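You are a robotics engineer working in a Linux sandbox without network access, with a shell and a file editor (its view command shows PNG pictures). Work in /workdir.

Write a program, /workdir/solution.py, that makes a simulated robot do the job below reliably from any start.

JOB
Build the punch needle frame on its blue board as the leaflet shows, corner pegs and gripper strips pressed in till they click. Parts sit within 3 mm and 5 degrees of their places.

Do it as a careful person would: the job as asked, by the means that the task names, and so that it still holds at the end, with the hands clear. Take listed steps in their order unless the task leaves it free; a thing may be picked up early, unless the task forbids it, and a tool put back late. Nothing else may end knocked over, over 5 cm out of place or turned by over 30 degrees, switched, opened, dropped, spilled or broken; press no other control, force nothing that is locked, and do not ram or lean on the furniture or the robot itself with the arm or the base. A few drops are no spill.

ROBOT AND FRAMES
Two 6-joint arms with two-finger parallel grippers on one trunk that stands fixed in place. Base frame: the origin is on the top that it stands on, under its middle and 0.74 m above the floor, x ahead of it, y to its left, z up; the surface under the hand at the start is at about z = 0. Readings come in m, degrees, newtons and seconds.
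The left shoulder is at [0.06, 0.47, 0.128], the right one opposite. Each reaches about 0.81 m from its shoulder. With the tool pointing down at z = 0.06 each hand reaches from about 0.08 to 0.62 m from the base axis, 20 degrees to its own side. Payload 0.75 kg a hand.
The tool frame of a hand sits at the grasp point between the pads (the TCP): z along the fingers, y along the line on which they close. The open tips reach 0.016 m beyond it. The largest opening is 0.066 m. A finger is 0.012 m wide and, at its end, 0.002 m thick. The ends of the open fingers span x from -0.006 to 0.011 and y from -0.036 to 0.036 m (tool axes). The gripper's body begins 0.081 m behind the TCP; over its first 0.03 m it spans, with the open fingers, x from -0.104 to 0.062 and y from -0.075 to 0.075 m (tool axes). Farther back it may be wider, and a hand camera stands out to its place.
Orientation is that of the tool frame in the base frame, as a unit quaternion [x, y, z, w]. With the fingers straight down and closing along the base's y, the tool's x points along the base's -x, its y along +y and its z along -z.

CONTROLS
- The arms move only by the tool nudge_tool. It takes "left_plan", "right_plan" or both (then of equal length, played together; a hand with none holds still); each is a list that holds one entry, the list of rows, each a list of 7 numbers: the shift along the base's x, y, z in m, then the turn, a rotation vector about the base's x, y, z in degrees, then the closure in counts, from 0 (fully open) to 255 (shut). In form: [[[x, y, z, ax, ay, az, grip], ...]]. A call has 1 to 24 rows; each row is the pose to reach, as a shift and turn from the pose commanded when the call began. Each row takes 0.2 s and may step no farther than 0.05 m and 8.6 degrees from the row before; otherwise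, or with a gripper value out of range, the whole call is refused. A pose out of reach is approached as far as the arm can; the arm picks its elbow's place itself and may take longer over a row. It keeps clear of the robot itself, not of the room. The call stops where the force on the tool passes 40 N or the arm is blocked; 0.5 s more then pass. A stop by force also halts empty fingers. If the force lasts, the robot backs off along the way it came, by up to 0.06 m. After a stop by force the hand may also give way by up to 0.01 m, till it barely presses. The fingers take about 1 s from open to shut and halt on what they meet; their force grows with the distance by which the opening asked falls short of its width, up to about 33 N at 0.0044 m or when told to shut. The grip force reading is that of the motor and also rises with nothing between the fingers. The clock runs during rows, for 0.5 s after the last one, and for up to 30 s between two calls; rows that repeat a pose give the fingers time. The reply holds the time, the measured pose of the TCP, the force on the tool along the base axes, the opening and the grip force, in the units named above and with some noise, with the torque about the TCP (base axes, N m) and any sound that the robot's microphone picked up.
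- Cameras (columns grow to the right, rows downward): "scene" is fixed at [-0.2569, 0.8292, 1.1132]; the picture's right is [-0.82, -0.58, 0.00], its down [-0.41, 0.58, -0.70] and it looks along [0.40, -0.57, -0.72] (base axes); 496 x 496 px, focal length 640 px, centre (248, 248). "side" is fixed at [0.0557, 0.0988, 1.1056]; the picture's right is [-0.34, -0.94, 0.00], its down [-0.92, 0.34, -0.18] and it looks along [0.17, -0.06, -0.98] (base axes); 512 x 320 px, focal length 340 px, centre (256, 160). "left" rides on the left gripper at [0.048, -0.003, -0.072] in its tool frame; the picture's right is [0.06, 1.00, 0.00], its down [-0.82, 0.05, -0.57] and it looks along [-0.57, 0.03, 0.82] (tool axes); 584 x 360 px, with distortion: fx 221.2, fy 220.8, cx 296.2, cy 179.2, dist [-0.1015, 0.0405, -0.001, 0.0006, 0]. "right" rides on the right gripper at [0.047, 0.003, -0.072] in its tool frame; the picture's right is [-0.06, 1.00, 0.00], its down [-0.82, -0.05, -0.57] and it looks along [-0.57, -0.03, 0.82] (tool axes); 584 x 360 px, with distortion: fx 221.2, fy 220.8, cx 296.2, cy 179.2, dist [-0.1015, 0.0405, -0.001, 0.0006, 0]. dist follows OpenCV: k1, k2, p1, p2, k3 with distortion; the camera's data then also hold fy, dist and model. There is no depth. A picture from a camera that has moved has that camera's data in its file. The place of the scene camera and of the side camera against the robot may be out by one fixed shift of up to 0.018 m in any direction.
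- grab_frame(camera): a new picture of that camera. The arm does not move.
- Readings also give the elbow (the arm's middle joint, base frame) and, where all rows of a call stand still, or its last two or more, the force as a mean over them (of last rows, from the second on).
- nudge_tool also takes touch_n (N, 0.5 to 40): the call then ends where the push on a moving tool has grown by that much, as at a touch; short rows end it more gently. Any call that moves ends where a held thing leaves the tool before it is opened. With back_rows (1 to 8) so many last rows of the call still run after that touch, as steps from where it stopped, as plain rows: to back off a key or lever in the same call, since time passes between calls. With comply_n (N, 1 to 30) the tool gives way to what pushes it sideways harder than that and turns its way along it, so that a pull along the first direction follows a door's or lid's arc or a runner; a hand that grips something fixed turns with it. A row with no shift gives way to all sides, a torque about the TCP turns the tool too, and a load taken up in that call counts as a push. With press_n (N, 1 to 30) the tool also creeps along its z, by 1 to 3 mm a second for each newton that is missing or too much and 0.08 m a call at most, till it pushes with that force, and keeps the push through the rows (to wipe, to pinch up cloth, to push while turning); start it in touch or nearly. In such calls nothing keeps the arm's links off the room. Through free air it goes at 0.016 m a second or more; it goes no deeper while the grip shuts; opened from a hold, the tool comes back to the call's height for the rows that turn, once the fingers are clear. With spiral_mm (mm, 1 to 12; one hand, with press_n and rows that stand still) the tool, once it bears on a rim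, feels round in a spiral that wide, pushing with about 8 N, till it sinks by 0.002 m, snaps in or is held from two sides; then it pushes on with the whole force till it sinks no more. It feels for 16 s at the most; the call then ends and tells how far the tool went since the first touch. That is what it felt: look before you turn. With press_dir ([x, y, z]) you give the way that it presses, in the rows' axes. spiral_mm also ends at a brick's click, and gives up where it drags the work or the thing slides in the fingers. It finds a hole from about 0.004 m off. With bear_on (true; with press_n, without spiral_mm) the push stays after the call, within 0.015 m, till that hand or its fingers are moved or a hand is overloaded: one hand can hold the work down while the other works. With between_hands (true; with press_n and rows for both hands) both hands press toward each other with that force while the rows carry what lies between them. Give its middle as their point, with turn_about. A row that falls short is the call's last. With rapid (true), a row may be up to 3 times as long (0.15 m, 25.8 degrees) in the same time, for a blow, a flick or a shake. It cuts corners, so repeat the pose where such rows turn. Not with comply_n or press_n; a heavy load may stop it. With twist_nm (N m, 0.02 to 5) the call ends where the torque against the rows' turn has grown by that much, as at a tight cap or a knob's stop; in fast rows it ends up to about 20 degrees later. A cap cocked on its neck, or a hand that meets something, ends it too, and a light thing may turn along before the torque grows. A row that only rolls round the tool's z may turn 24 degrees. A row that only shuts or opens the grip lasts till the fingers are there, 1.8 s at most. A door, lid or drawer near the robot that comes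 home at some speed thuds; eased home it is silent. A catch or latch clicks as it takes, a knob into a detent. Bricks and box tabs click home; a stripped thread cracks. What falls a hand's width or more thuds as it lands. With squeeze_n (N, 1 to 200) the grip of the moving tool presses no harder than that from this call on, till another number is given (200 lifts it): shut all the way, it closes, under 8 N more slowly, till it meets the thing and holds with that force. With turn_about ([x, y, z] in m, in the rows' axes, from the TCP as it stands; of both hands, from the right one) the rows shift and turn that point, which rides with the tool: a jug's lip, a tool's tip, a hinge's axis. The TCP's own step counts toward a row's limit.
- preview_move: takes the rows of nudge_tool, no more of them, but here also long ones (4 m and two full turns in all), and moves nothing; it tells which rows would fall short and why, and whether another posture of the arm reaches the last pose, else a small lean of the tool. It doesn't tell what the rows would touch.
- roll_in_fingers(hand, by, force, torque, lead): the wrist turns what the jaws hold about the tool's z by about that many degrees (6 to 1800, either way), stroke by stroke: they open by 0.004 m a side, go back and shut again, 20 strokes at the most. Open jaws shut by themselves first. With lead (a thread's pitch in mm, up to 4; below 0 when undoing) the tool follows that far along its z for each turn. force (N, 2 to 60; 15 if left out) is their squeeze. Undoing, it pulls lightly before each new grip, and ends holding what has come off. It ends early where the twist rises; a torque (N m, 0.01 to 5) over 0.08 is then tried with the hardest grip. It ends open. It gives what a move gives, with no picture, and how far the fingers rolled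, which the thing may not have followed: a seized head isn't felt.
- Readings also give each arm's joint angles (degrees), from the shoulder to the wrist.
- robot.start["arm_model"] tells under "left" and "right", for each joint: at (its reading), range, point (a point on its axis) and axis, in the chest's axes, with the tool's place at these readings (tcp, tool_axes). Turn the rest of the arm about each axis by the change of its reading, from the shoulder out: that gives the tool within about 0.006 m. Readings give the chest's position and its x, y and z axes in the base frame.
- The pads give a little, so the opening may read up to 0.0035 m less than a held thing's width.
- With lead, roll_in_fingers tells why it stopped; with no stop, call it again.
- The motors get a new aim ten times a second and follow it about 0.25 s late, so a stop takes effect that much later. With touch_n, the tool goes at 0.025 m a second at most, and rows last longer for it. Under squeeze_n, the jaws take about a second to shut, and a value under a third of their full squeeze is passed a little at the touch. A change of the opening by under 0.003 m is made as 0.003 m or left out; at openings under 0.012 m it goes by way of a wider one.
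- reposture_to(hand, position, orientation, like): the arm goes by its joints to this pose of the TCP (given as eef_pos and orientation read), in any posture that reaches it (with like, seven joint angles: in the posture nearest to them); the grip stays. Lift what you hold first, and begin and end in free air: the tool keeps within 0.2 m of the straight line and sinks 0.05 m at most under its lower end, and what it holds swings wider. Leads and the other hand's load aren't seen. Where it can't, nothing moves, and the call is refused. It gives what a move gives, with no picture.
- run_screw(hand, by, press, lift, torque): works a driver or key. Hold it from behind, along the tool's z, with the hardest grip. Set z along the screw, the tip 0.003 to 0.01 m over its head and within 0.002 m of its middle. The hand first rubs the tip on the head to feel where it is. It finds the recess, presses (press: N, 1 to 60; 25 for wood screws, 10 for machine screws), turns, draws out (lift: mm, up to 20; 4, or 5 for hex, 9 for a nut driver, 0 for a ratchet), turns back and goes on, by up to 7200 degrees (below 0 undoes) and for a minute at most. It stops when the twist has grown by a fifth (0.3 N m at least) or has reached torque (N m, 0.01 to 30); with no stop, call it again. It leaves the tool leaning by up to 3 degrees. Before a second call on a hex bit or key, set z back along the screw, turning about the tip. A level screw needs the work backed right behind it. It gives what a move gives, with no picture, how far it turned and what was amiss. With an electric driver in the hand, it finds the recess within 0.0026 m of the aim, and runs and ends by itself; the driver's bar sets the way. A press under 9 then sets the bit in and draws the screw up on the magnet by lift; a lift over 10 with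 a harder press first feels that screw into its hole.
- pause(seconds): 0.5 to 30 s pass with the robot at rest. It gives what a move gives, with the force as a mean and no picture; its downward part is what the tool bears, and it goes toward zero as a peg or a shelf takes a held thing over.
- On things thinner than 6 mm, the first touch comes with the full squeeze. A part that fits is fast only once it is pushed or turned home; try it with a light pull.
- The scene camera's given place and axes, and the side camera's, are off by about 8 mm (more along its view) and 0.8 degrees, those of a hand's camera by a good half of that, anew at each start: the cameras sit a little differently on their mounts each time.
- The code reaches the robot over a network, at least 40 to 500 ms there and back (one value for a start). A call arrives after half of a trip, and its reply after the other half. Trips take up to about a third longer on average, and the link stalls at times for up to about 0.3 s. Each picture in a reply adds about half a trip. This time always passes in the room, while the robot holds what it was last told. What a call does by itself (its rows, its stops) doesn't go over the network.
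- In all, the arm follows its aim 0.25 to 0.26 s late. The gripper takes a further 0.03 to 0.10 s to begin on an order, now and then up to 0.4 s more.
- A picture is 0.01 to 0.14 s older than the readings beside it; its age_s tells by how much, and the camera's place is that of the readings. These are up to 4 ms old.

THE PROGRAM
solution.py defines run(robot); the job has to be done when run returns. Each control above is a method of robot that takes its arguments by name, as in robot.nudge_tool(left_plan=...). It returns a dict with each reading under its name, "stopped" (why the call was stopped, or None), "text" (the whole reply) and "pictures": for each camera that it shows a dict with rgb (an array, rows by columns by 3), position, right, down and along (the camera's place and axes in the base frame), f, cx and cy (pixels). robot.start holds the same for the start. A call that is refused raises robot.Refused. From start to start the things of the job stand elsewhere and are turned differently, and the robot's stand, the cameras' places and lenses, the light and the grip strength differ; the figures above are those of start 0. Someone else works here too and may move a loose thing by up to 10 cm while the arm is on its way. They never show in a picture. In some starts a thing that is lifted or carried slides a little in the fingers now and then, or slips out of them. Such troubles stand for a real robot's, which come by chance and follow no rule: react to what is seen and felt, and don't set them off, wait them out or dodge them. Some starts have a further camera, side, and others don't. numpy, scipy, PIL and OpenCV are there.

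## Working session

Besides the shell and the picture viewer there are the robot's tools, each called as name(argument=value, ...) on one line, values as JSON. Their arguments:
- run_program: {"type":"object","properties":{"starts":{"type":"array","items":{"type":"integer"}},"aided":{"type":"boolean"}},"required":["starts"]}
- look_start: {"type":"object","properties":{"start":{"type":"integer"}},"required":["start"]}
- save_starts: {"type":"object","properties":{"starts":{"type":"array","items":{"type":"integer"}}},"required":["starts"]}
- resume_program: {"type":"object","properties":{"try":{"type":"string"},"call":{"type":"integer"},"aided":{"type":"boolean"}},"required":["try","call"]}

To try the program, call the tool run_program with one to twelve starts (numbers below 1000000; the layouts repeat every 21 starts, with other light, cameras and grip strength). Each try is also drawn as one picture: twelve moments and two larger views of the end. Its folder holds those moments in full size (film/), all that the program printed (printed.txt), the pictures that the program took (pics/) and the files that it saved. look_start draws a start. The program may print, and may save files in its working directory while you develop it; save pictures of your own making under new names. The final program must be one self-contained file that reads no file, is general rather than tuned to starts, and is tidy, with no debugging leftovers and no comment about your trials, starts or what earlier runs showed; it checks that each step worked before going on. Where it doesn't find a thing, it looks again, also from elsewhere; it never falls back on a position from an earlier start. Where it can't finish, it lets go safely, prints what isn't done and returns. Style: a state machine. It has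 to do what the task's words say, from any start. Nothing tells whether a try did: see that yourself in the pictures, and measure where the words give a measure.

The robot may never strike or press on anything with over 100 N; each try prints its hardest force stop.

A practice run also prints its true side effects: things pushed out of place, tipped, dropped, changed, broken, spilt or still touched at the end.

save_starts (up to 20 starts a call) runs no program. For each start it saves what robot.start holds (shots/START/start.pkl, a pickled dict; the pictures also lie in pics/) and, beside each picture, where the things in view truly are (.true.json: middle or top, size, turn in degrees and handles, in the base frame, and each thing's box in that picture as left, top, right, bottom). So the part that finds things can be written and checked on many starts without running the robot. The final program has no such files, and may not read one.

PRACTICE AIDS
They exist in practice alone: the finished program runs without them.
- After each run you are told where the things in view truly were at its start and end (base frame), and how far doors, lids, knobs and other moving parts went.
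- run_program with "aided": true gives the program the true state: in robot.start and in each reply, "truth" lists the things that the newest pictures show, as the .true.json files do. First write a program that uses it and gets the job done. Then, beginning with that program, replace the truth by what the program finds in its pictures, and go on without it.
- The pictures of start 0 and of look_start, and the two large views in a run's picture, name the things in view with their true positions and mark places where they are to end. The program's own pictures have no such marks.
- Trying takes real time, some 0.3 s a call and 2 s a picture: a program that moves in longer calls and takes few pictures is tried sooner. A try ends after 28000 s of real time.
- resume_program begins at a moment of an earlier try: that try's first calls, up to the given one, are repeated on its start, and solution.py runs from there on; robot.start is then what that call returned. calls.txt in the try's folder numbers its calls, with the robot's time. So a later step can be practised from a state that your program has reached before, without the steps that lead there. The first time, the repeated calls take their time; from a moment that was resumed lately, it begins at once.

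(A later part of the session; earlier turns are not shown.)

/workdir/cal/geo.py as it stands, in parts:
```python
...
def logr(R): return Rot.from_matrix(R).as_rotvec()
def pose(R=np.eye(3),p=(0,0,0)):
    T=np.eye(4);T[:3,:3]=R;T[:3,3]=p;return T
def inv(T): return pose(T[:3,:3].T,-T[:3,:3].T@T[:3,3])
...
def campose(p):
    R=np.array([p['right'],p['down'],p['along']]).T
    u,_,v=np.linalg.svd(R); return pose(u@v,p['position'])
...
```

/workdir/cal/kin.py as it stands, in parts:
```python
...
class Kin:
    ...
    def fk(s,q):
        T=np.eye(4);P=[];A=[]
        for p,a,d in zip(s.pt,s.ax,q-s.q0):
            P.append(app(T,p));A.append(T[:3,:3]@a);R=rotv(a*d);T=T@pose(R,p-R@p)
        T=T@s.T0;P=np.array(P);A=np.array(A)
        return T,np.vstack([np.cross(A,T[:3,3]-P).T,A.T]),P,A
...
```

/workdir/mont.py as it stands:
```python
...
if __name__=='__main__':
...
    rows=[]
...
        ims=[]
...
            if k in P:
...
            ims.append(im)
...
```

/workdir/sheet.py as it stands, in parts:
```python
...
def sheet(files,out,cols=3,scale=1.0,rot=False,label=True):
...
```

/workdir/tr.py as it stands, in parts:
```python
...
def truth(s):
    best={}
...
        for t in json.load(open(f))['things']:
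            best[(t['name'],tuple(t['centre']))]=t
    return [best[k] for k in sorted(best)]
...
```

```bash
cd /workdir; cat cal/geo.py; cat cal/kin.py
```

```text
import numpy as np, cv2, pickle
from scipy.spatial.transform import Rotation as Rot
def rotv(v): return cv2.Rodrigues(np.asarray(v,float).reshape(3,1))[0]
def logr(R): return Rot.from_matrix(R).as_rotvec()
def pose(R=np.eye(3),p=(0,0,0)):
    T=np.eye(4);T[:3,:3]=R;T[:3,3]=p;return T
def inv(T): return pose(T[:3,:3].T,-T[:3,:3].T@T[:3,3])
def app(T,X): return X@T[:3,:3].T+T[:3,3]
def bump(T,d): return pose(rotv(d[3:])@T[:3,:3],T[:3,3]+d[:3])
def diff(A,B): return np.r_[A[:3,3]-B[:3,3],logr(A[:3,:3]@B[:3,:3].T)]
def campose(p):
    R=np.array([p['right'],p['down'],p['along']]).T
    u,_,v=np.linalg.svd(R); return pose(u@v,p['position'])
def proj(p,X):
    z=np.maximum(X[...,2],1e-4);x=X[...,0]/z;y=X[...,1]/z
    k1,k2,p1,p2,k3=p.get('dist',np.zeros(5)); r2=np.minimum(x*x+y*y,4);s=1+r2*(k1+r2*(k2+r2*k3))
    xd=x*s+2*p1*x*y+p2*(r2+2*x*x);yd=y*s+p1*(r2+2*y*y)+2*p2*x*y
    return np.stack([p['f']*xd+p['cx'],p.get('fy',p['f'])*yd+p['cy']],-1)
G=dict(nc_l=.1,nc_s=.08,nw_l=.031,nw_s=.031,nd_l=.012,nd_s=.012,gl_l=.152,gl_s=.112,gw_l=.016,gw_s=.016,gd=.005,hr=.0045,hc_l=.1,hc_s=.08,W=.03,H=.024,Ll=.26,Ls=.22,
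       sw=.014,sh=.012,sl_l=.15,sl_s=.11,bx=.143,by=.428,rl=.11,rw=.015,ry=-.385,rh=.031,rhr=.0045,rp=.058,rx=-.013)
def seg(out,a,b,n1,n2,tag,step=.005,cnt=None):
    a=np.array(a,float);b=np.array(b,float);L=np.linalg.norm(b-a);n=cnt or max(1,int(round(L/step+.13)))
    for t in (np.arange(n)+.5)/n: out.append((a+(b-a)*t,(b-a)/L,n1,n2,tag))
def ring(out,c,r,tag,n=12):
    for a in np.arange(n)*2*np.pi/n:
        d=np.array([np.cos(a),np.sin(a),0]); out.append((np.array(c)+r*d,np.array([-d[1],d[0],0]),(0,0,1),-d,tag))
def extrude(out,P,w,tag):
    n=len(P);N=[]
    for i in range(n):
        d=np.subtract(P[(i+1)%n],P[i]);d=d/np.linalg.norm(d);N.append((d[1],0,-d[0]))
    for i in range(n):
        a,b=P[i],P[(i+1)%n]
        for s in (1,-1): seg(out,(a[0],s*w/2,a[1]),(b[0],s*w/2,b[1]),N[i],(0,s,0),tag)
        seg(out,(a[0],-w/2,a[1]),(a[0],w/2,a[1]),N[i],N[i-1],tag)
def model(kind,g):
    o=[];B=[]
    if kind in('L','S'):
        k='_l' if kind=='L' else '_s';L=g['Ll' if kind=='L' else 'Ls']/2;W=g['W'];h=g['H']/2;a=g['nc'+k]-g['nw'+k]/2;b=a+g['nw'+k];nd=g['nd'+k]
        if kind=='L':
            m=h-nd;P=[(-L,-h),(L,-h),(L,h),(b,h),(b,m),(a,m),(a,h),(-a,h),(-a,m),(-b,m),(-b,h),(-L,h)]
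        else:
            m=nd-h;P=[(-L,-h),(-b,-h),(-b,m),(-a,m),(-a,-h),(a,-h),(a,m),(b,m),(b,-h),(L,-h),(L,h),(-L,h)]
        extrude(o,P,W,'body');x=g['gl'+k]/2;y=g['gw'+k]/2;f=h-g['gd']
        for s in(1,-1):
            seg(o,(-x,s*y,h),(x,s*y,h),(0,0,1),(0,-s,0),'groove');seg(o,(s*x,-y,h),(s*x,y,h),(0,0,1),(-s,0,0),'groove')
            seg(o,(-x,s*y,f),(x,s*y,f),(0,0,1),(0,-s,0),'floor');seg(o,(s*x,-y,f),(s*x,y,f),(0,0,1),(-s,0,0),'floor')
            ring(o,(s*g['hc'+k],0,m if kind=='L' else h),g['hr'],'hole')
        w=W/2
        B=[(-a,-w,-h,a,w,f),(-a,y,f,a,w,h),(-a,-w,f,a,-y,h),(x,-w,f,a,w,h),(-a,-w,f,-x,w,h),(b,-w,-h,L,w,h),(-L,-w,-h,-b,w,h)]
        z=(-h,m) if kind=='L' else (m,h)
        B+=[(a,-w,z[0],b,w,z[1]),(-b,-w,z[0],-a,w,z[1])]
    elif kind in('R','Gr'):
        L=g['sl_l' if kind=='R' else 'sl_s']/2;t=-.007+g['sh']
        extrude(o,[(-L,-.007),(L,-.007),(L,t),(-L,t)],g['sw'],'body');B=[(-L,-g['sw']/2,-.007,L,g['sw']/2,t)]
    elif kind=='B':
        x,y=g['bx'],g['by']
        for s in(1,-1):
            seg(o,(-x,s*y,.008),(x,s*y,.008),(0,0,1),(0,0,1),'felt',cnt=30);seg(o,(s*x,-y,.008),(s*x,y,.008),(0,0,1),(0,0,1),'felt',cnt=90)
        r=[];extrude(r,[(-g['rl'],.008),(g['rl'],.008),(g['rl'],g['rh']),(-g['rl'],g['rh'])],2*g['rw'],'body')
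        for i in range(4): ring(r,((i-1.5)*g['rp'],0,g['rh']),g['rhr'],'hole')
        o+=[(a+[g['rx'],g['ry'],0],*b) for a,*b in r]
        B=[(g['rx']-g['rl'],g['ry']-g['rw'],.008,g['rx']+g['rl'],g['ry']+g['rw'],g['rh'])]
    return dict(X=np.array([a[0] for a in o]),D=np.array([a[1] for a in o]),N1=np.array([a[2] for a in o],float),N2=np.array([a[3] for a in o],float),tag=np.array([a[4] for a in o]),B=np.array(B))
def hidden(X,C,T,B):
    Ti=inv(T);x=app(Ti,X);d=app(Ti,C)-x;d[np.abs(d)<1e-9]=1e-9
    a=(B[None,:,:3]+2e-4-x[:,None])/d[:,None];b=(B[None,:,3:]-2e-4-x[:,None])/d[:,None]
    lo=np.minimum(a,b).max(2);hi=np.maximum(a,b).min(2)
    return ((hi>np.maximum(lo,0))&(lo<1)).any(1)
from geo import *
class Kin:
    def __init__(s,m,chest=(0,0,.128)):
        k=[0,1,3,4,5,6];s.q0=np.radians(np.array(m['at'])[k]);s.pt=np.array(m['point'])[k]+chest;ax=np.array(m['axis'])[k];s.ax=ax/np.linalg.norm(ax,axis=1)[:,None]
        u,_,v=np.linalg.svd(np.array(m['tool_axes']).T);s.T0=pose(u@v,np.array(m['tcp'])+chest);s.rng=np.radians(np.array(m['range'])[k])
    def fk(s,q):
        T=np.eye(4);P=[];A=[]
        for p,a,d in zip(s.pt,s.ax,q-s.q0):
            P.append(app(T,p));A.append(T[:3,:3]@a);R=rotv(a*d);T=T@pose(R,p-R@p)
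        T=T@s.T0;P=np.array(P);A=np.array(A)
        return T,np.vstack([np.cross(A,T[:3,3]-P).T,A.T]),P,A
    def ik(s,T,q):
        for _ in range(20):
            F,J,_,_=s.fk(q);q=q+np.linalg.solve(J,diff(T,F))
        return q
```

```bash
cd /workdir; cat cal/b1.py; cat cal/k1.py; cat cal/f2.py
```

```text
from show import *
import scipy.sparse as sp
f,E=pickle.load(open('/workdir/cal/finger.pkl','rb'))
def mount(h):
    s=1 if h=='left' else -1
    R=np.array([[.06*s,-.8169,-.5737],[.9982,.0491*s,.0344*s],[0,-.5747,.8184]]);u,_,v=np.linalg.svd(R)
    return pose(u@v,[.0475,-.003*s,-.0715])
def fmask(p,M,w):
    xa,xb,zb,y0,sx1,sy1,t0,sx2,sy2,za=f;y=w/2;m=np.zeros(p['rgb'].shape[:2],np.uint8)
    A=np.array([xa,y,za]);B=np.array([xb,y,zb]);O=A+[0,t0,0];O2=O+np.array([sx2,sy2,-1])*.036
    for s in(1,-1):
        V=np.array([B+np.array([sx1,sy1,-1])*.085,B,A,O,O2,O2+[0,.12,0]])*[1,s,1]
        X=np.concatenate([np.linspace(a,b,8) for a,b in zip(V,V[1:])]);u=proj(p,app(inv(M),X))
        u=np.vstack([u,[u[-1,0],900],[u[0,0],900]]);cv2.fillPoly(m,[u.round().astype(np.int32)],1)
    return m
def prof(F,u,n,R):
    s=np.arange(-R,R+.01,.5,dtype=np.float32);q=(u[:,None]+n[:,None]*s[None,:,None]).astype(np.float32)
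    return s,cv2.remap(F,q[...,0],q[...,1],cv2.INTER_CUBIC,borderMode=cv2.BORDER_REPLICATE)
def visible(p,C,W,M,R):
    out=[];Ci=inv(C)
    for j,(k,T) in enumerate(W):
        m=M[k];X=app(T,m['X']);Xc=app(Ci,X);u=proj(p,Xc)
        v=(Xc[:,2]>.02)&(Xc[:,2]<.5)&(u[:,0]>4)&(u[:,0]<579)&(u[:,1]>4)&(u[:,1]<355)&(np.hypot(Xc[:,0],Xc[:,1])<1.9*Xc[:,2])
        i=np.nonzero(v)[0];i=i[p['dist_f'][u[i,1].astype(int),u[i,0].astype(int)]>min(R,5)+1]
        for k2,T2 in W:
            if len(i): i=i[~hidden(X[i],C[:3,3],T2,M[k2]['B'])]
        if not len(i):continue
        c=app(inv(T),C[:3,3])-m['X'][i];c/=np.linalg.norm(c,axis=1)[:,None];a=(c*m['N1'][i]).sum(1);b=(c*m['N2'][i]).sum(1)
        keep=np.maximum(a,b)>0
        sil=((a*b<0)&(m['tag'][i]=='body'))|(m['tag'][i]=='felt')
        t=proj(p,app(Ci@T,m['X'][i]+m['D'][i]*1e-4))-u[i];t/=np.linalg.norm(t,axis=1)[:,None];n=np.stack([-t[:,1],t[:,0]],1)
        o=m['N1'][i]+m['N2'][i]
        if k=='B': o=np.where((m['tag'][i]=='felt')[:,None],-m['X'][i]*[1,1,0]*(1-abs(m['D'][i])),o)
        n*=np.sign(((proj(p,app(Ci@T,m['X'][i]+o*1e-4))-u[i])*n).sum(1)+1e-12)[:,None]
        graze=np.minimum(abs(a),abs(b))
        out.append(dict(j=j,i=i[keep],u=u[i][keep],n=n[keep],sil=sil[keep],tag=m['tag'][i][keep],graze=graze[keep]))
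    return out
def measure(p,C,W,M,R):
    out=visible(p,C,W,M,R)
    for o in out:
        if not len(o['i']): o['ok']=np.zeros(0,bool);o['q']=o['u'];continue
        if R>3:
            s,v=prof(p['blue'],o['u'],o['n'],R);g=(v[:,2:]-v[:,:-2]);th=.03;g=g*(1-.4*abs(s[1:-1])/R);ok=o['sil'].copy()
        else:
            s,v=prof(p['F'],o['u'],o['n'],R);g=np.linalg.norm(v[:,2:]-v[:,:-2],axis=2);th=10;ok=(o['tag']!='floor')&(o['sil']|(o['graze']>.12))
        s=s[1:-1];k0=g.argmax(1);k=np.clip(k0,1,len(s)-2);i=np.arange(len(k));a,b,c=g[i,k-1],g[i,k],g[i,k+1]
        off=s[k]+.5*np.clip(.5*(a-c)/np.minimum(a-2*b+c,-1e-6),-1,1)
        o['q']=o['u']+o['n']*off[:,None];o['ok']=ok&(b>th)&(k0==k)
    return out
def resid(p,C,W,M,Q):
    Ci=inv(C);return np.concatenate([np.zeros(0)]+[((proj(p,app(Ci@W[o['j']][1],M[W[o['j']][0]]['X'][o['i'][o['ok']]]))-o['q'][o['ok']])*o['n'][o['ok']]).sum(1) for o in Q])
def prep(p,Mh):
    rgb=p['rgb'].astype(np.float32);p['F']=cv2.GaussianBlur(rgb,(0,0),.6);g=cv2.GaussianBlur(rgb,(0,0),1.)
    p['blue']=np.clip((g[...,2]-g[...,0])/(g.sum(2)+20),-.12,.12)
    p['fm']=fmask(p,Mh,p['read'][p['hand']+'_grip_width']);p['dist_f']=cv2.distanceTransform(1-p['fm'],cv2.DIST_L2,3)
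if __name__=='__main__':
    P=[]
    for r,run in enumerate(('005_start0','005_start21')):
        for p in pics(run)[1]:
            if p['read'][p['hand']+'_grip_width']<.06: continue
            e=E[48+2*r+(p['hand']=='right')];p['M']=bump(mount(p['hand']),e);p['run']=r
            p['T0']=campose(p)@inv(mount(p['hand']));p['C0']=p['T0']@p['M'];p['C']=p['C0'].copy();prep(p,p['M']);P.append(p)
    W=world(0);g=dict(G);M={k:model(k,g) for k in KIND.values()}
    for p in P:
        for R in(24,20,16,12,9,6,4,4):
            Q=measure(p,p['C'],W,M,R)
            for _ in range(3):
                r=resid(p,p['C'],W,M,Q);J=np.array([(resid(p,bump(p['C'],d*1e-6),W,M,Q)-r)/1e-6 for d in np.eye(6)]).T;c=R/4;w=1/(1+(r/c)**2)/c**2/4
                pr=np.array([.01]*3+[.05]*3);d=np.linalg.solve(J.T@(J*w[:,None])+np.diag(pr**-2),-J.T@(w*r)-diff(p['C'],p['C0'])/pr**2);p['C']=bump(p['C'],d)
    keys=[k for k in g if k not in('Ll','Ls','gd','H')];W0=[T.copy() for k,T in W];cnt={k:len(M[k]['X']) for k in M}
    for it,R in enumerate((4,4,3,3,2.5,2.5,2,2)):
        QQ=[measure(p,p['C'],W,M,R) for p in P]
        for _ in range(2):
            n=6*len(P)+3*len(W)+len(keys);A=np.zeros((n,n));b=np.zeros(n);MM=[{k:model(k,{**g,key:g[key]+1e-7}) for k in M} for key in keys];rr=[]
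            for j,(p,Q) in enumerate(zip(P,QQ)):
                r=resid(p,p['C'],W,M,Q);J=[(resid(p,bump(p['C'],d*1e-6),W,M,Q)-r)/1e-6 for d in np.eye(6)]
                for a in range(len(W)):
                    for d in np.eye(6)[[0,1,5]]:
                        W2=list(W);W2[a]=[W[a][0],bump(W[a][1],d*1e-6)];J.append((resid(p,p['C'],W2,M,Q)-r)/1e-6)
                J+=[(resid(p,p['C'],W,M2,Q)-r)/1e-7 for M2 in MM]
                J=np.array(J).T;c=R/6;w=1/(1+(r/c)**2)/c**2/4;ix=np.r_[6*j+np.arange(6),np.arange(6*len(P),n)];A[np.ix_(ix,ix)]+=J.T@(J*w[:,None]);b[ix]-=J.T@(w*r);rr.append(np.median(abs(r)));p['n']=len(r)
            pr=np.r_[np.tile([.02]*3+[.1]*3,len(P)),np.concatenate([[.0004,.0004,.006] if k!='B' else [.0004,.0004,.0005] for k,T in W]),[.003]*len(keys)]
            x=np.r_[np.concatenate([diff(p['C'],p['C0']) for p in P]),np.concatenate([diff(T,T0)[[0,1,5]] for (k,T),T0 in zip(W,W0)]),[g[k]-G[k] for k in keys]]
            A+=np.diag(pr**-2);d=np.linalg.solve(A,b-x/pr**2)
            for j,p in enumerate(P):p['C']=bump(p['C'],d[6*j:6*j+6])
            for a in range(len(W)):
                e=d[6*len(P)+3*a:][:3];W[a][1]=bump(W[a][1],np.array([e[0],e[1],0,0,0,e[2]]))
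            g0=dict(g)
            for k,e in zip(keys,d[-len(keys):]):g[k]+=e
            M={k:model(k,g) for k in M}
            if any(len(M[k]['X'])!=cnt[k] for k in M): cnt={k:len(M[k]['X']) for k in M};break
        print(R,np.median(rr).round(3),np.max(rr).round(3))
    Cv=np.linalg.inv(A);sd=np.sqrt(np.diag(Cv))
    print({k:(round(g[k]*1e3,2),round(s*1e3,2)) for k,s in zip(keys,sd[-len(keys):])})
    for j,p in enumerate(P):
        p['T']=p['C']@inv(p['M']);d=diff(p['T'],p['T0']);p['cov']=Cv[6*j:6*j+6,6*j:6*j+6];p['med']=rr[j]
        print(p['run'],p['hand'][0],p['i'],p['n'],rr[j].round(2),p['T0'][:3,3].round(2),(d[:3]*1e3).round(1),np.degrees(d[3:]).round(2))
    pickle.dump(([{k:v for k,v in p.items() if k not in('F','blue','dist_f','fm')} for p in P],W,g),open('/workdir/cal/bundle.pkl','wb'))
    ims=[]
    for j in (0,5,7,24,28,30):
        p=P[j];im=draw(p,p['C'],W,M,1.5);cs,_=cv2.findContours(cv2.resize(p['fm'],None,fx=1.5,fy=1.5),0,1);cv2.drawContours(im,cs,-1,(0,0,255),1);ims.append(im)
    sheet(ims,'/workdir/v/a.png',2)
from kin import *
import sys
np.set_printoptions(suppress=True,linewidth=200,precision=2)
P,W,g=pickle.load(open('bundle.pkl','rb'))
for r,run in enumerate(('005_start0','005_start21')):
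  L=pickle.load(open(f'/workdir/runs/{run}/log.pkl','rb'))
  for h in('left','right'):
    K=Kin(L[0][2]['arm_model'][h]);S=[p for p in P if p['hand']==h and p['run']==r and p['n']>240]
    rows=[]
    for p in S:
        qr=np.radians(np.array(p['read'][h+'_joint angles'])[[0,1,3,4,5,6]]);q=K.ik(p['T0'],qr);qt=K.ik(p['T'],q)
        if r==0: print(p['i'],np.degrees(q).round(0),np.degrees(q-qr).round(1),np.degrees(qt-q))
        T,J,Pt,A=K.fk(q)
        ms=[(1,(Pt[1]+Pt[2])/2,.8),(2,(Pt[2]+Pt[3])/2,.5),(3,Pt[4],.4),(5,T[:3,3]-.1*T[:3,2],.6)]
        tau=np.array([sum(m*9.8*np.cross(c-Pt[j],[0,0,-1])@A[j] for k,c,m in ms if k>=j) for j in range(6)])
        R=T[:3,:3];Z=np.zeros((3,3));lev=np.cross(np.eye(3),T[:3,3]-Pt[0]).T
        rows.append(dict(d=diff(p['T'],p['T0']),off=J,sag=(J*tau)[:,1:5],tool=np.block([[R,Z],[Z,R]]),base=np.block([[np.eye(3),lev],[Z,np.eye(3)]]),gain=J*(q-K.q0),sgn=(J*np.sign(tau))[:,1:5]))
    w=np.array([1/.0005]*3+[1/.002]*3)
    for terms in(['off'],['off','sag'],['off','sag','tool'],['off','sag','tool','base'],['off','sag','tool','base','gain'],['off','sag','tool','base','sgn']):
        pr=dict(off=[.05]*6,sag=[.02]*4,tool=[.001]*3+[.004]*3,base=[.003]*3+[.01]*3,gain=[.02]*6,sgn=[.01]*4)
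        A=np.vstack([np.hstack([x[t] for t in terms])*w[:,None] for x in rows]);b=np.concatenate([x['d']*w for x in rows]);s=np.concatenate([pr[t] for t in terms])
        x=np.linalg.solve(A.T@A+np.diag(s**-2.),A.T@b);res=((b-A@x).reshape(-1,6)/w)
        print(r,h,terms[-1],'rms',res[:,:3].std(0)*1e3,np.degrees(res[:,3:].std(0)),x*1e3)
from show import *
from scipy.optimize import least_squares
from mont import load
import os; os.chdir('/workdir')
def mount(h):
    s=1 if h=='left' else -1
    R=np.array([[.06*s,-.8169,-.5737],[.9982,.0491*s,.0344*s],[0,-.5747,.8184]]);u,_,v=np.linalg.svd(R)
    return pose(u@v,[.0475,-.003*s,-.0715])
sets=[]
for s in range(24):
    st=load(s)
    for h in('left','right'):
        if s==0:
            T=pose(Rot.from_quat(st[h+'_orientation']).as_matrix(),st[h+'_eef_pos']);print((inv(T)@campose(st['pictures'][h])).round(4))
        sets.append((h,[(st['pictures'][h],st[h+'_grip_width'])]))
for run in('005_start0','005_start21'):
    L,P=pics(run);D={p['i']:p for p in P}
    for h,I in(('left',(3,5,7,40,43,46)),('right',(55,57,59,88,91,94))): sets.append((h,[(D[i],D[i]['read'][h+'_grip_width']) for i in I]))
f0=np.array([.005,-.005,.016,0.,-.25,.08,.001,.45,.6,.016])
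def lines(f,w):
    xa,xb,zb,y0,sx1,sy1,t0,sx2,sy2,za=f;y=w/2+y0;X=[];Dr=[];out=[]
    for s in(1,-1):
        A=np.array([xa,y,za]);B=np.array([xb,y,zb]);m=np.array([1,s,1])
        for t in np.linspace(.2,.8,5): X.append((A+(B-A)*t)*m);Dr.append((B-A)*m)
        d=np.array([sx1,sy1,-1])
        for t in np.linspace(.004,.055,20): X.append((B+d*t)*m);Dr.append(d*m)
        d=np.array([sx2,sy2,-1])
        for t in np.linspace(.002,.026,14): X.append((A+[0,t0,0]+d*t)*m);Dr.append(-d*m)
    return np.array(X),np.array(Dr),np.repeat([1,-1],39)
def img(p,M,X,Dr,sg):
    Mi=inv(M);u=proj(p,app(Mi,X));t=proj(p,app(Mi,X+Dr*1e-4))-u;t/=np.linalg.norm(t,axis=1)[:,None]
    return u,np.stack([-t[:,1],t[:,0]],1)*sg[:,None]
def prof(F,u,n,R):
    s=np.arange(-R,R+.01,.5,dtype=np.float32);q=(u[:,None]+n[:,None]*s[None,:,None]).astype(np.float32)
    return s,cv2.remap(F,q[...,0],q[...,1],cv2.INTER_LINEAR,borderMode=cv2.BORDER_REPLICATE)
def feat(p): return cv2.GaussianBlur(np.sqrt(p['rgb'].max(2).astype(np.float32)+5),(0,0),.7)
def meas(p,M,f,w,R):
    u,n=img(p,M,*lines(f,w));s,v=prof(p['F'],u,n,R);g=v[:,2:]-v[:,:-2];s=s[1:-1]
    g=g*np.clip((10-v[:,:-2])/2,0.05,1) if R>4 else g
    k=np.clip(g.argmax(1),1,len(s)-2);i=np.arange(len(u));a,b,c=g[i,k-1],g[i,k],g[i,k+1]
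    o=s[k]+.5*np.clip(.5*(a-c)/np.minimum(a-2*b+c,-1e-6),-1,1)
    return u+n*o[:,None],n,(b>.35)&(u[:,1]<350)&(u[:,0]>5)&(u[:,0]<578)
E=np.zeros((len(sets),6));f=f0.copy()
for h,S in sets:
    for p,w in S:p['F']=feat(p)
SG=np.array([.004]*3+[.008]*3)
def res(e,f,h,S,Q):
    M=bump(mount(h),e);return np.concatenate([(((img(p,M,*lines(f,w))[0]-q)*n).sum(1))*ok for (p,w),(q,n,ok) in zip(S,Q)])
for it,R in enumerate([35,30,25,20,15,10,8,5,4,3,3,3]):
    if it==5: E[48:52]=E[[0,1,42,43]]
    Q=[[meas(p,bump(mount(h),E[j]),f,w,R) for p,w in S] for j,(h,S) in enumerate(sets)]
    for _ in range(4):
        n=len(sets)*6+len(f);A=np.zeros((n,n));b=np.zeros(n);rr=[]
        for j,(h,S) in enumerate(sets):
            r=res(E[j],f,h,S,Q[j]);J=[(res(E[j]+d*1e-6,f,h,S,Q[j])-r)/1e-6 for d in np.eye(6)]+[(res(E[j],f+d*1e-6,h,S,Q[j])-r)/1e-6 for d in np.eye(len(f))]
            J=np.array(J).T;c=max(.3,R/8);w=1/(1+(r/c)**2)/c**2/4;ix=np.r_[j*6+np.arange(6),len(sets)*6+np.arange(len(f))]
            A[np.ix_(ix,ix)]+=J.T@(J*w[:,None]);b[ix]-=J.T@(w*r);rr.append(np.median(abs(r[r!=0])))
        pr=np.r_[np.tile(SG,len(sets)),[.003,.003,.003,.002,.3,.3,.002,.3,.3,.003]];A+=np.diag(pr**-2);b-=np.r_[E.ravel(),f-f0]/pr**2
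        d=np.linalg.solve(A,b);E+=d[:-len(f)].reshape(-1,6);f+=d[-len(f):]
    print(R,np.median(rr).round(2),np.max(rr).round(2),f.round(4))
print('sd f',np.sqrt(np.diag(np.linalg.inv(A)))[-len(f):].round(4))
print('mean',E.mean(0).round(4),'sd',E.std(0).round(4)); print((E[[0,1,42,43,48,49,50,51]]*1000).round(1)); print(np.round(rr,2))
print((np.sqrt(np.diag(np.linalg.inv(A)))[:-len(f)].reshape(-1,6)[[0,48]]*1000).round(2))
pickle.dump((f,E),open('cal/finger.pkl','wb'))
ims=[]
for j in (0,1,2,3,4,5,48,49,51):
    h,S=sets[j];p,w=S[-1];im=p['rgb'][:,:,::-1].copy()
    for u in img(p,bump(mount(h),E[j]),*lines(f,w))[0]: cv2.circle(im,(int(u[0]+.5),int(u[1]+.5)),1,(0,255,0),-1)
    ims.append(im)
sheet(ims,'v/a.png',3)
```

```bash
cd /workdir; export OMP_NUM_THREADS=1; cat sheet.py tr.py mont.py cal/show.py; python3 -c "
from sheet import sheet
d='runs/006_start1/pics/'
sheet([d+f for f in ['205_left.png','206_right.png','215_left.png','216_right.png','220_left.png','221_right.png']],'v/a.png',2,1.3)
sheet([d+f for f in ['207_scene.png','217_scene.png','224_scene.png','208_side.png','218_side.png','225_side.png']],'v/b.png',3,1.2)
"
```

```text
import cv2,numpy as np,sys
def sheet(files,out,cols=3,scale=1.0,rot=False,label=True):
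    ims=[]
    for f in files:
        im=cv2.imread(f) if isinstance(f,str) else f
        if rot: im=im[::-1,::-1].copy()
        im=cv2.resize(im,None,fx=scale,fy=scale,interpolation=cv2.INTER_CUBIC if scale>1 else cv2.INTER_AREA)
        if label and isinstance(f,str): cv2.putText(im,f.split('/')[-1][:-4],(4,16),0,0.55,(0,255,255),1)
        ims.append(im)
    H=max(i.shape[0] for i in ims);W=max(i.shape[1] for i in ims)
    ims=[np.pad(i,((0,H-i.shape[0]),(0,W-i.shape[1]),(0,0))) for i in ims]
    while len(ims)%cols: ims.append(np.zeros_like(ims[0]))
    cv2.imwrite(out,np.vstack([np.hstack(ims[i:i+cols]) for i in range(0,len(ims),cols)]))
if __name__=='__main__':
    sheet(sys.argv[5:],sys.argv[1],int(sys.argv[2]),float(sys.argv[3]),sys.argv[4]=='r')
import json,glob,sys
def truth(s):
    best={}
    for f in glob.glob(f'/workdir/shots/{s}/pics/*.true.json'):
        for t in json.load(open(f))['things']:
            best[(t['name'],tuple(t['centre']))]=t
    return [best[k] for k in sorted(best)]
if __name__=='__main__':
  for s in sys.argv[1:]:
    print('--',s)
    for t in truth(s):
        if 'napkin' in t['name']: continue
        print('  ',t['name'][:22].ljust(22),t['centre'],t.get('yaw'),t.get('tilt'),t.get('foot_top_z'), t.get('size') if not any(w in t['name'] for w in ['bar','strip','peg']) else '')
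import pickle,cv2,numpy as np,sys
def load(s): return pickle.load(open(f'/workdir/shots/{s}/start.pkl','rb'))
if __name__=='__main__':
  for g in range(0,20,4):
    rows=[]
    for s in range(g,g+4):
        st=load(s); P=st['pictures']
        ims=[]
        for k in ['scene','side','left','right']:
            if k in P:
                im=P[k]['rgb']; im=cv2.resize(im,(int(im.shape[1]*360/im.shape[0]),360),interpolation=cv2.INTER_AREA)
            else: im=np.zeros((360,576,3),np.uint8)
            ims.append(im)
        r=np.hstack(ims); r=np.pad(r,((0,0),(0,2400-r.shape[1]),(0,0)))
        cv2.putText(r,str(s),(5,25),0,1,(255,255,0),2)
        rows.append(r)
        print(s,{k:(v['rgb'].shape,round(v['f']),np.round(v['position'],2).tolist()) for k,v in P.items()})
    cv2.imwrite(f'v/m{g}.png',np.vstack(rows)[:,:2150,::-1])
import sys;sys.path+=['/workdir','/workdir/cal']
from geo import *
from tr import truth
from sheet import sheet
KIND={'long frame bar':'L','short frame bar':'S','long gripper strip':'R','short gripper strip':'Gr','frame kit board':'B'}
def world(s):
    W=[]
    for t in truth(s):
        k=KIND.get(t['name'])
        if k=='B': W.append([k,pose(p=(t['centre'][0],t['centre'][1],0))])
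        elif k: W.append([k,pose(rotv([0,0,np.radians(t['yaw'])]),t['centre'])])
    return W
def pics(run):
    L=pickle.load(open(f'/workdir/runs/{run}/log.pkl','rb'));out=[];last=None
    for i,(n,kw,r) in enumerate(L):
        if 'left_eef_pos' in r:last=r
        if n=='grab_frame':
            for k,p in r['pictures'].items():
                if k in('left','right'): out.append(dict(p,hand=k,i=i,read=last))
    return L,out
def draw(p,C,W,M,sc=2):
    im=cv2.resize(p['rgb'][:,:,::-1],None,fx=sc,fy=sc,interpolation=cv2.INTER_CUBIC)
    for k,T in W:
        X=app(T,M[k]['X']);v=np.ones(len(X),bool)
        for k2,T2 in W: v&=~hidden(X,C[:3,3],T2,M[k2]['B'])
        Xc=app(inv(C),X);v&=Xc[:,2]>.01
        for u in proj(p,Xc[v]):
            if abs(u).max()<2000: cv2.circle(im,(int(u[0]*sc),int(u[1]*sc)),1,(0,255,0),-1)
    return im
if __name__=='__main__':
    L,P=pics('005_start0');W=world(0);M={k:model(k,G) for k in KIND.values()}
    sheet([draw(P[j],campose(P[j]),W,M,1.5) for j in (0,5,10,24,28,33)],'/workdir/v/a.png',2)
```

View /workdir/v/a.png

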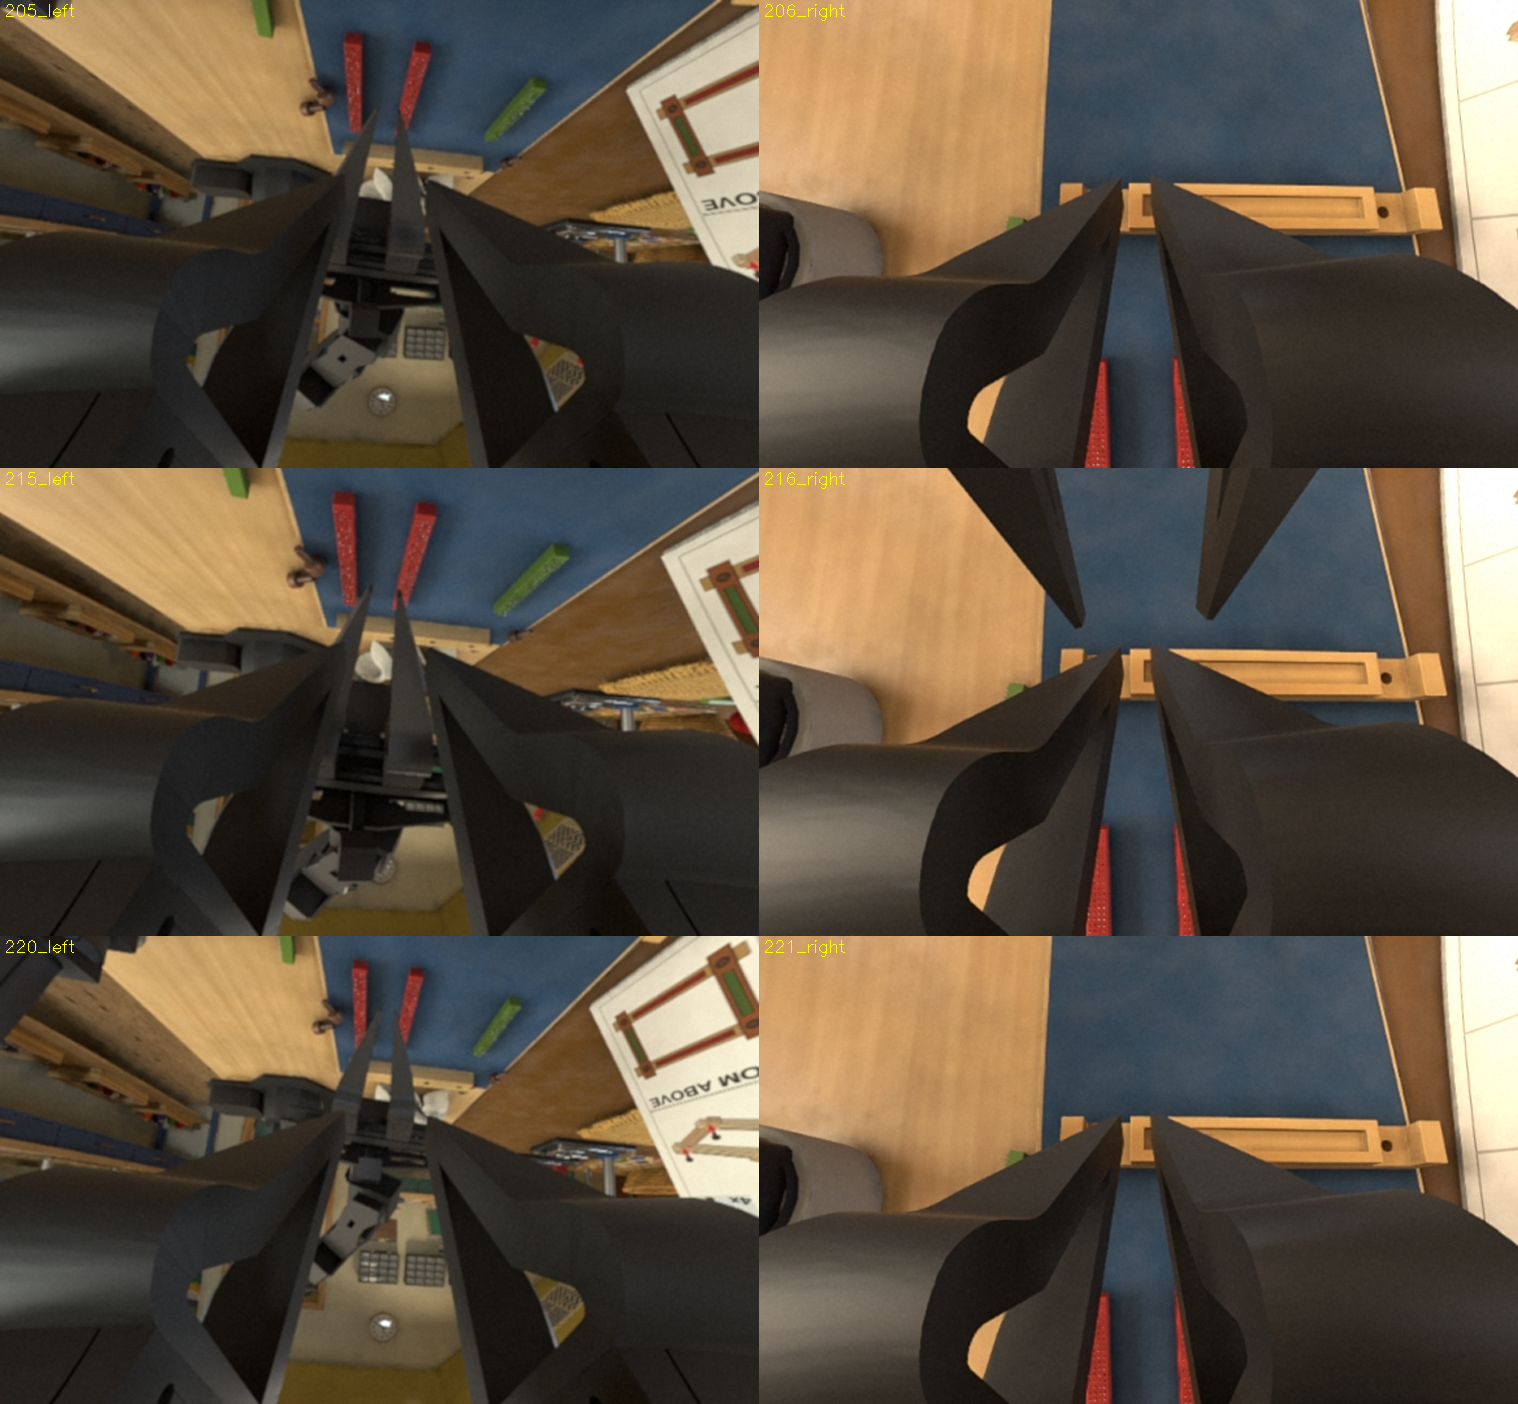

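View /workdir/v/b.png

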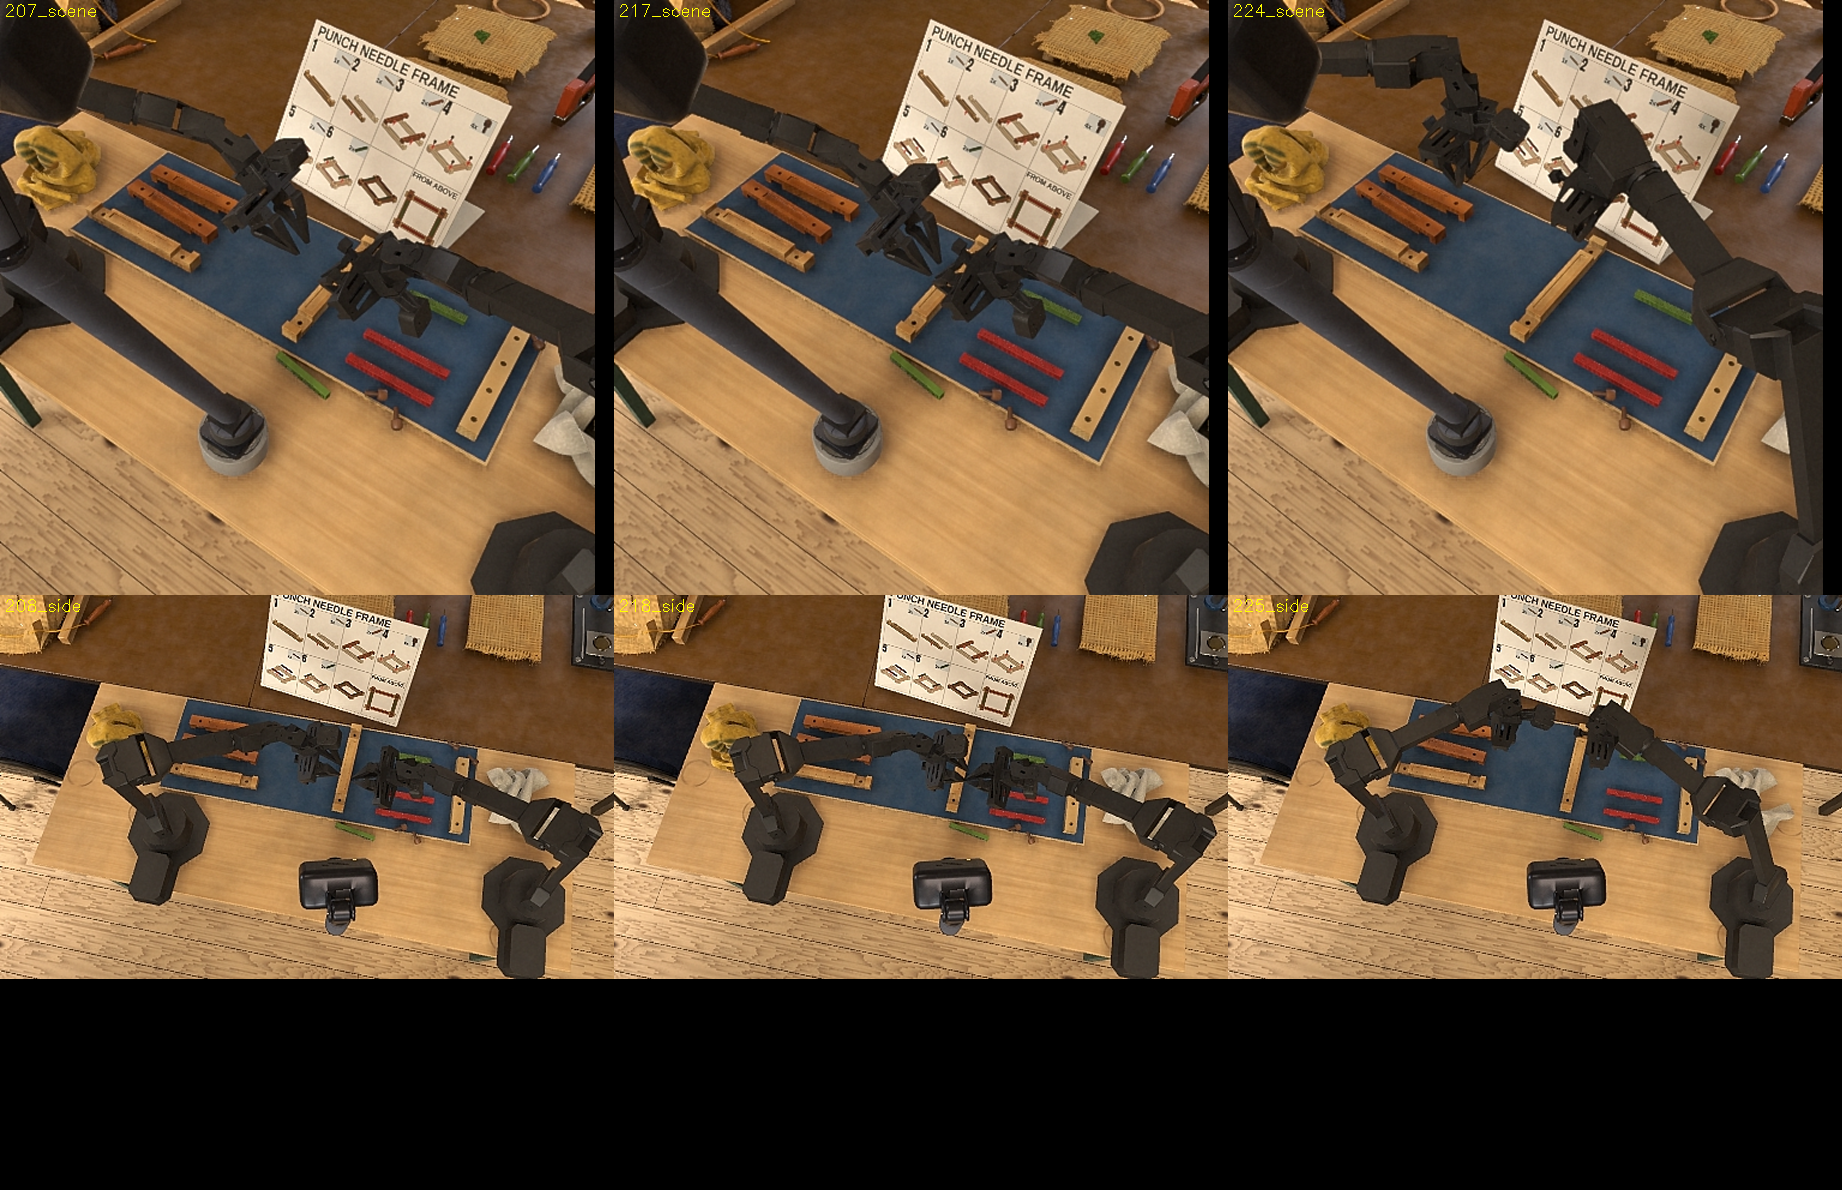

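```bash
cd /workdir; export OMP_NUM_THREADS=1; cat > /tmp/a.py <<'E'
import sys; sys.path+=['/workdir','/workdir/cal']
from kin import *
from mont import load
np.set_printoptions(suppress=True,linewidth=200,precision=4)
for s in (0,7):
  st=load(s)
  for h in('left','right'):
    K=Kin(st['arm_model'][h],st['chest position']); T,J,P,A=K.fk(np.zeros(6)); print(h,st['chest position'],np.degrees(K.rng).round().tolist()); print(np.hstack([P,A])); print(T[:3])
print(st.keys()); print(st['chest axes']); print({k:v for k,v in st['pictures']['left'].items() if k!='rgb'})
for s in range(24):
  st=load(s); o=[]
  for h in('left','right'):
    T=pose(Rot.from_quat(st[h+'_orientation']).as_matrix(),st[h+'_eef_pos']);M=inv(T)@campose(st['pictures'][h]); o+=[np.r_[M[:3,3]*1e3,np.degrees(logr(M[:3,:3]))].round(1),round(st['pictures'][h]['f']),np.round(st[h+'_eef_pos'],2)]
  if s%3==0: print(s,*o)
from tr import truth
for s in range(21):
  print(s,[(t['name'][:8],t['centre'][:2],t['size'],t.get('yaw')) for t in truth(s) if 'leaf' in t['name'] or 'instr' in t['name']][:1],[t['centre'][:2] for t in truth(s) if 'peg' in t['name'] and t['centre'][0]>.42])
E
python3 /tmp/a.py
```

```text
left [0.0001, -0.0001, 0.128] [[-175.0, 175.0], [-104.0, 70.0], [2.0, 178.0], [-175.0, 175.0], [-105.0, 126.0], [-175.0, 175.0]]
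[[ 0.0601  0.4699  0.08    0.      0.     -1.    ]
 [ 0.0601  0.4699  0.128  -0.      1.      0.    ]
 [ 0.1196  0.4699  0.428  -0.      1.     -0.    ]
 [ 0.1196  0.4698  0.6281 -0.      0.     -1.    ]
 [ 0.1197  0.4699  0.728   0.      1.     -0.    ]
 [ 0.1197  0.4699  0.8327 -0.      0.     -1.    ]]
[[ 1.      0.0009 -0.0008  0.1196]
 [-0.0009  1.     -0.      0.4699]
 [ 0.0008  0.      1.      0.9277]]
right [0.0001, -0.0001, 0.128] [[-175.0, 175.0], [-104.0, 70.0], [2.0, 178.0], [-175.0, 175.0], [-105.0, 126.0], [-175.0, 175.0]]
[[ 0.0601 -0.4701  0.08    0.      0.      1.    ]
 [ 0.0601 -0.4701  0.128  -0.      1.      0.    ]
 [ 0.1197 -0.4701  0.4281 -0.      1.      0.    ]
 [ 0.1197 -0.4701  0.628  -0.     -0.      1.    ]
 [ 0.1197 -0.4701  0.728   0.      1.     -0.    ]
 [ 0.1196 -0.47    0.8327 -0.      0.      1.    ]]
[[ 1.     -0.0008 -0.0008  0.1195]
 [ 0.0008  1.      0.     -0.4701]
 [ 0.0008 -0.      1.      0.9277]]
left [-0.0, -0.0, 0.1279] [[-175.0, 175.0], [-104.0, 70.0], [2.0, 178.0], [-175.0, 175.0], [-105.0, 126.0], [-175.0, 175.0]]
[[ 0.06    0.47    0.0799  0.      0.     -1.    ]
 [ 0.06    0.47    0.1279  0.      1.      0.    ]
 [ 0.1195  0.47    0.4279  0.      1.      0.    ]
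 [ 0.1195  0.47    0.6279  0.     -0.     -1.    ]
 [ 0.1195  0.47    0.7279 -0.      1.      0.    ]
 [ 0.1195  0.47    0.8326  0.0001  0.     -1.    ]]
[[ 1.      0.0007 -0.0009  0.1194]
 [-0.0007  1.     -0.      0.47  ]
 [ 0.0009  0.      1.      0.9276]]
right [-0.0, -0.0, 0.1279] [[-175.0, 175.0], [-104.0, 70.0], [2.0, 178.0], [-175.0, 175.0], [-105.0, 126.0], [-175.0, 175.0]]
[[ 0.06   -0.47    0.0799  0.      0.      1.    ]
 [ 0.06   -0.47    0.1279 -0.      1.      0.    ]
 [ 0.1196 -0.47    0.428  -0.      1.      0.    ]
 [ 0.1196 -0.47    0.628   0.0001 -0.0001  1.    ]
 [ 0.1196 -0.47    0.728  -0.      1.     -0.    ]
 [ 0.1196 -0.47    0.8328  0.0002  0.0001  1.    ]]
[[ 1.     -0.0009 -0.0006  0.1196]
 [ 0.0009  1.      0.0001 -0.47  ]
 [ 0.0006 -0.0001  1.      0.9278]]
dict_keys(['stopped', 'text', 't', 'left_eef_pos', 'left_orientation', 'left_ft_force', 'left_ft_torque', 'left_grip_width', 'left_finger_force', 'left_joint angles', 'left_elbow', 'right_eef_pos', 'right_orientation', 'right_ft_force', 'right_ft_torque', 'right_grip_width', 'right_finger_force', 'right_joint angles', 'right_elbow', 'chest position', 'chest axes', 'pictures', 'arm_model'])
[[1.0, 0.0, 0.0], [0.0, 1.0, 0.0], [0.0, 0.0, 1.0]]
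{'position': array([0.2993, 0.0758, 0.2953]), 'right': array([-0.061 ,  0.9981,  0.0126]), 'down': array([0.8214, 0.0431, 0.5688]), 'along': array([ 0.5671,  0.045 , -0.8224]), 'f': 221.2, 'cx': 296.2, 'cy': 179.2, 'fy': 220.8, 'dist': array([-0.1015,  0.0405, -0.001 ,  0.0006,  0.    ]), 'model': 'radial', 'age_s': 0.117}
0 [ 46.6  -2.6 -71.2 -28.  -26.3  83.6] 221 [0.29 0.05 0.27] [ 47.1   3.3 -71.1 -26.9 -28.4  90.1] 221 [ 0.35 -0.23  0.23]
3 [ 47.8  -2.3 -71.3 -28.2 -26.6  83.6] 221 [0.35 0.05 0.22] [ 48.1   2.9 -71.4 -26.9 -28.6  90.1] 221 [ 0.38 -0.34  0.23]
6 [ 48.1  -2.5 -71.3 -28.1 -26.5  83.7] 221 [0.34 0.11 0.22] [ 48.2   3.1 -71.4 -26.9 -28.6  90.2] 221 [ 0.33 -0.13  0.22]
9 [ 48.4  -2.8 -70.8 -28.  -26.5  83.7] 221 [0.33 0.12 0.26] [ 47.9   2.  -71.3 -26.8 -28.6  90.2] 221 [ 0.32 -0.15  0.23]
12 [ 48.   -2.7 -71.1 -28.1 -26.6  83.7] 221 [0.33 0.14 0.23] [ 47.9   2.4 -71.6 -26.7 -28.7  90.2] 221 [ 0.31 -0.17  0.26]
15 [ 46.9  -2.3 -71.3 -28.1 -26.4  83.7] 221 [0.34 0.11 0.22] [ 47.4   3.6 -71.5 -26.8 -28.6  90.3] 221 [ 0.37 -0.2   0.23]
18 [ 46.6  -2.3 -70.8 -28.1 -26.3  83.7] 221 [0.32 0.15 0.23] [ 47.1   3.4 -71.7 -26.8 -28.4  90.2] 221 [ 0.34 -0.11  0.22]
21 [ 48.2  -3.  -71.1 -28.1 -26.4  83.6] 221 [0.34 0.09 0.22] [ 48.1   2.5 -71.5 -26.9 -28.5  90.2] 221 [ 0.37 -0.2   0.23]
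0 [('frame le', [0.592, 0.037], [0.42, 0.193, 0.265], -92.0)] []
1 [('frame le', [0.61, 0.107], [0.42, 0.193, 0.265], -98.0)] [[0.45, -0.25]]
2 [('frame le', [0.605, 0.114], [0.42, 0.193, 0.265], -89.0)] []
3 [('frame le', [0.603, -0.047], [0.42, 0.193, 0.265], -95.0)] []
4 [('frame le', [0.593, 0.143], [0.42, 0.193, 0.265], -89.0)] []
5 [('frame le', [0.605, 0.019], [0.42, 0.193, 0.265], -84.0)] []
6 [('frame le', [0.613, 0.112], [0.42, 0.193, 0.265], -95.0)] [[0.423, -0.175]]
7 [('frame le', [0.596, 0.08], [0.42, 0.193, 0.265], -90.0)] [[0.435, -0.329]]
8 [('frame le', [0.602, 0.057], [0.42, 0.193, 0.265], -94.0)] [[0.429, -0.265], [0.452, -0.35]]
9 [('frame le', [0.611, 0.11], [0.42, 0.193, 0.265], -97.0)] [[0.435, -0.257]]
10 [('frame le', [0.591, -0.024], [0.42, 0.193, 0.265], -92.0)] [[0.452, -0.331]]
11 [('frame le', [0.605, 0.113], [0.42, 0.193, 0.265], -89.0)] [[0.476, -0.172]]
12 [('frame le', [0.584, 0.116], [0.42, 0.193, 0.265], -93.0)] [[0.439, -0.205]]
13 [('frame le', [0.595, 0.021], [0.42, 0.193, 0.265], -91.0)] []
14 [('frame le', [0.599, 0.093], [0.42, 0.193, 0.265], -92.0)] []
15 [('frame le', [0.587, 0.037], [0.42, 0.193, 0.265], -90.0)] []
16 [('frame le', [0.6, -0.138], [0.42, 0.193, 0.265], -92.0)] [[0.439, -0.375]]
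17 [('frame le', [0.622, 0.112], [0.42, 0.193, 0.265], -91.0)] [[0.431, -0.235], [0.437, -0.184]]
18 [('frame le', [0.593, 0.053], [0.42, 0.193, 0.265], -88.0)] [[0.439, -0.255]]
19 [('frame le', [0.598, 0.008], [0.42, 0.193, 0.265], -93.0)] [[0.447, -0.414]]
20 [('frame le', [0.618, -0.044], [0.42, 0.193, 0.265], -85.0)] [[0.453, -0.288]]
```

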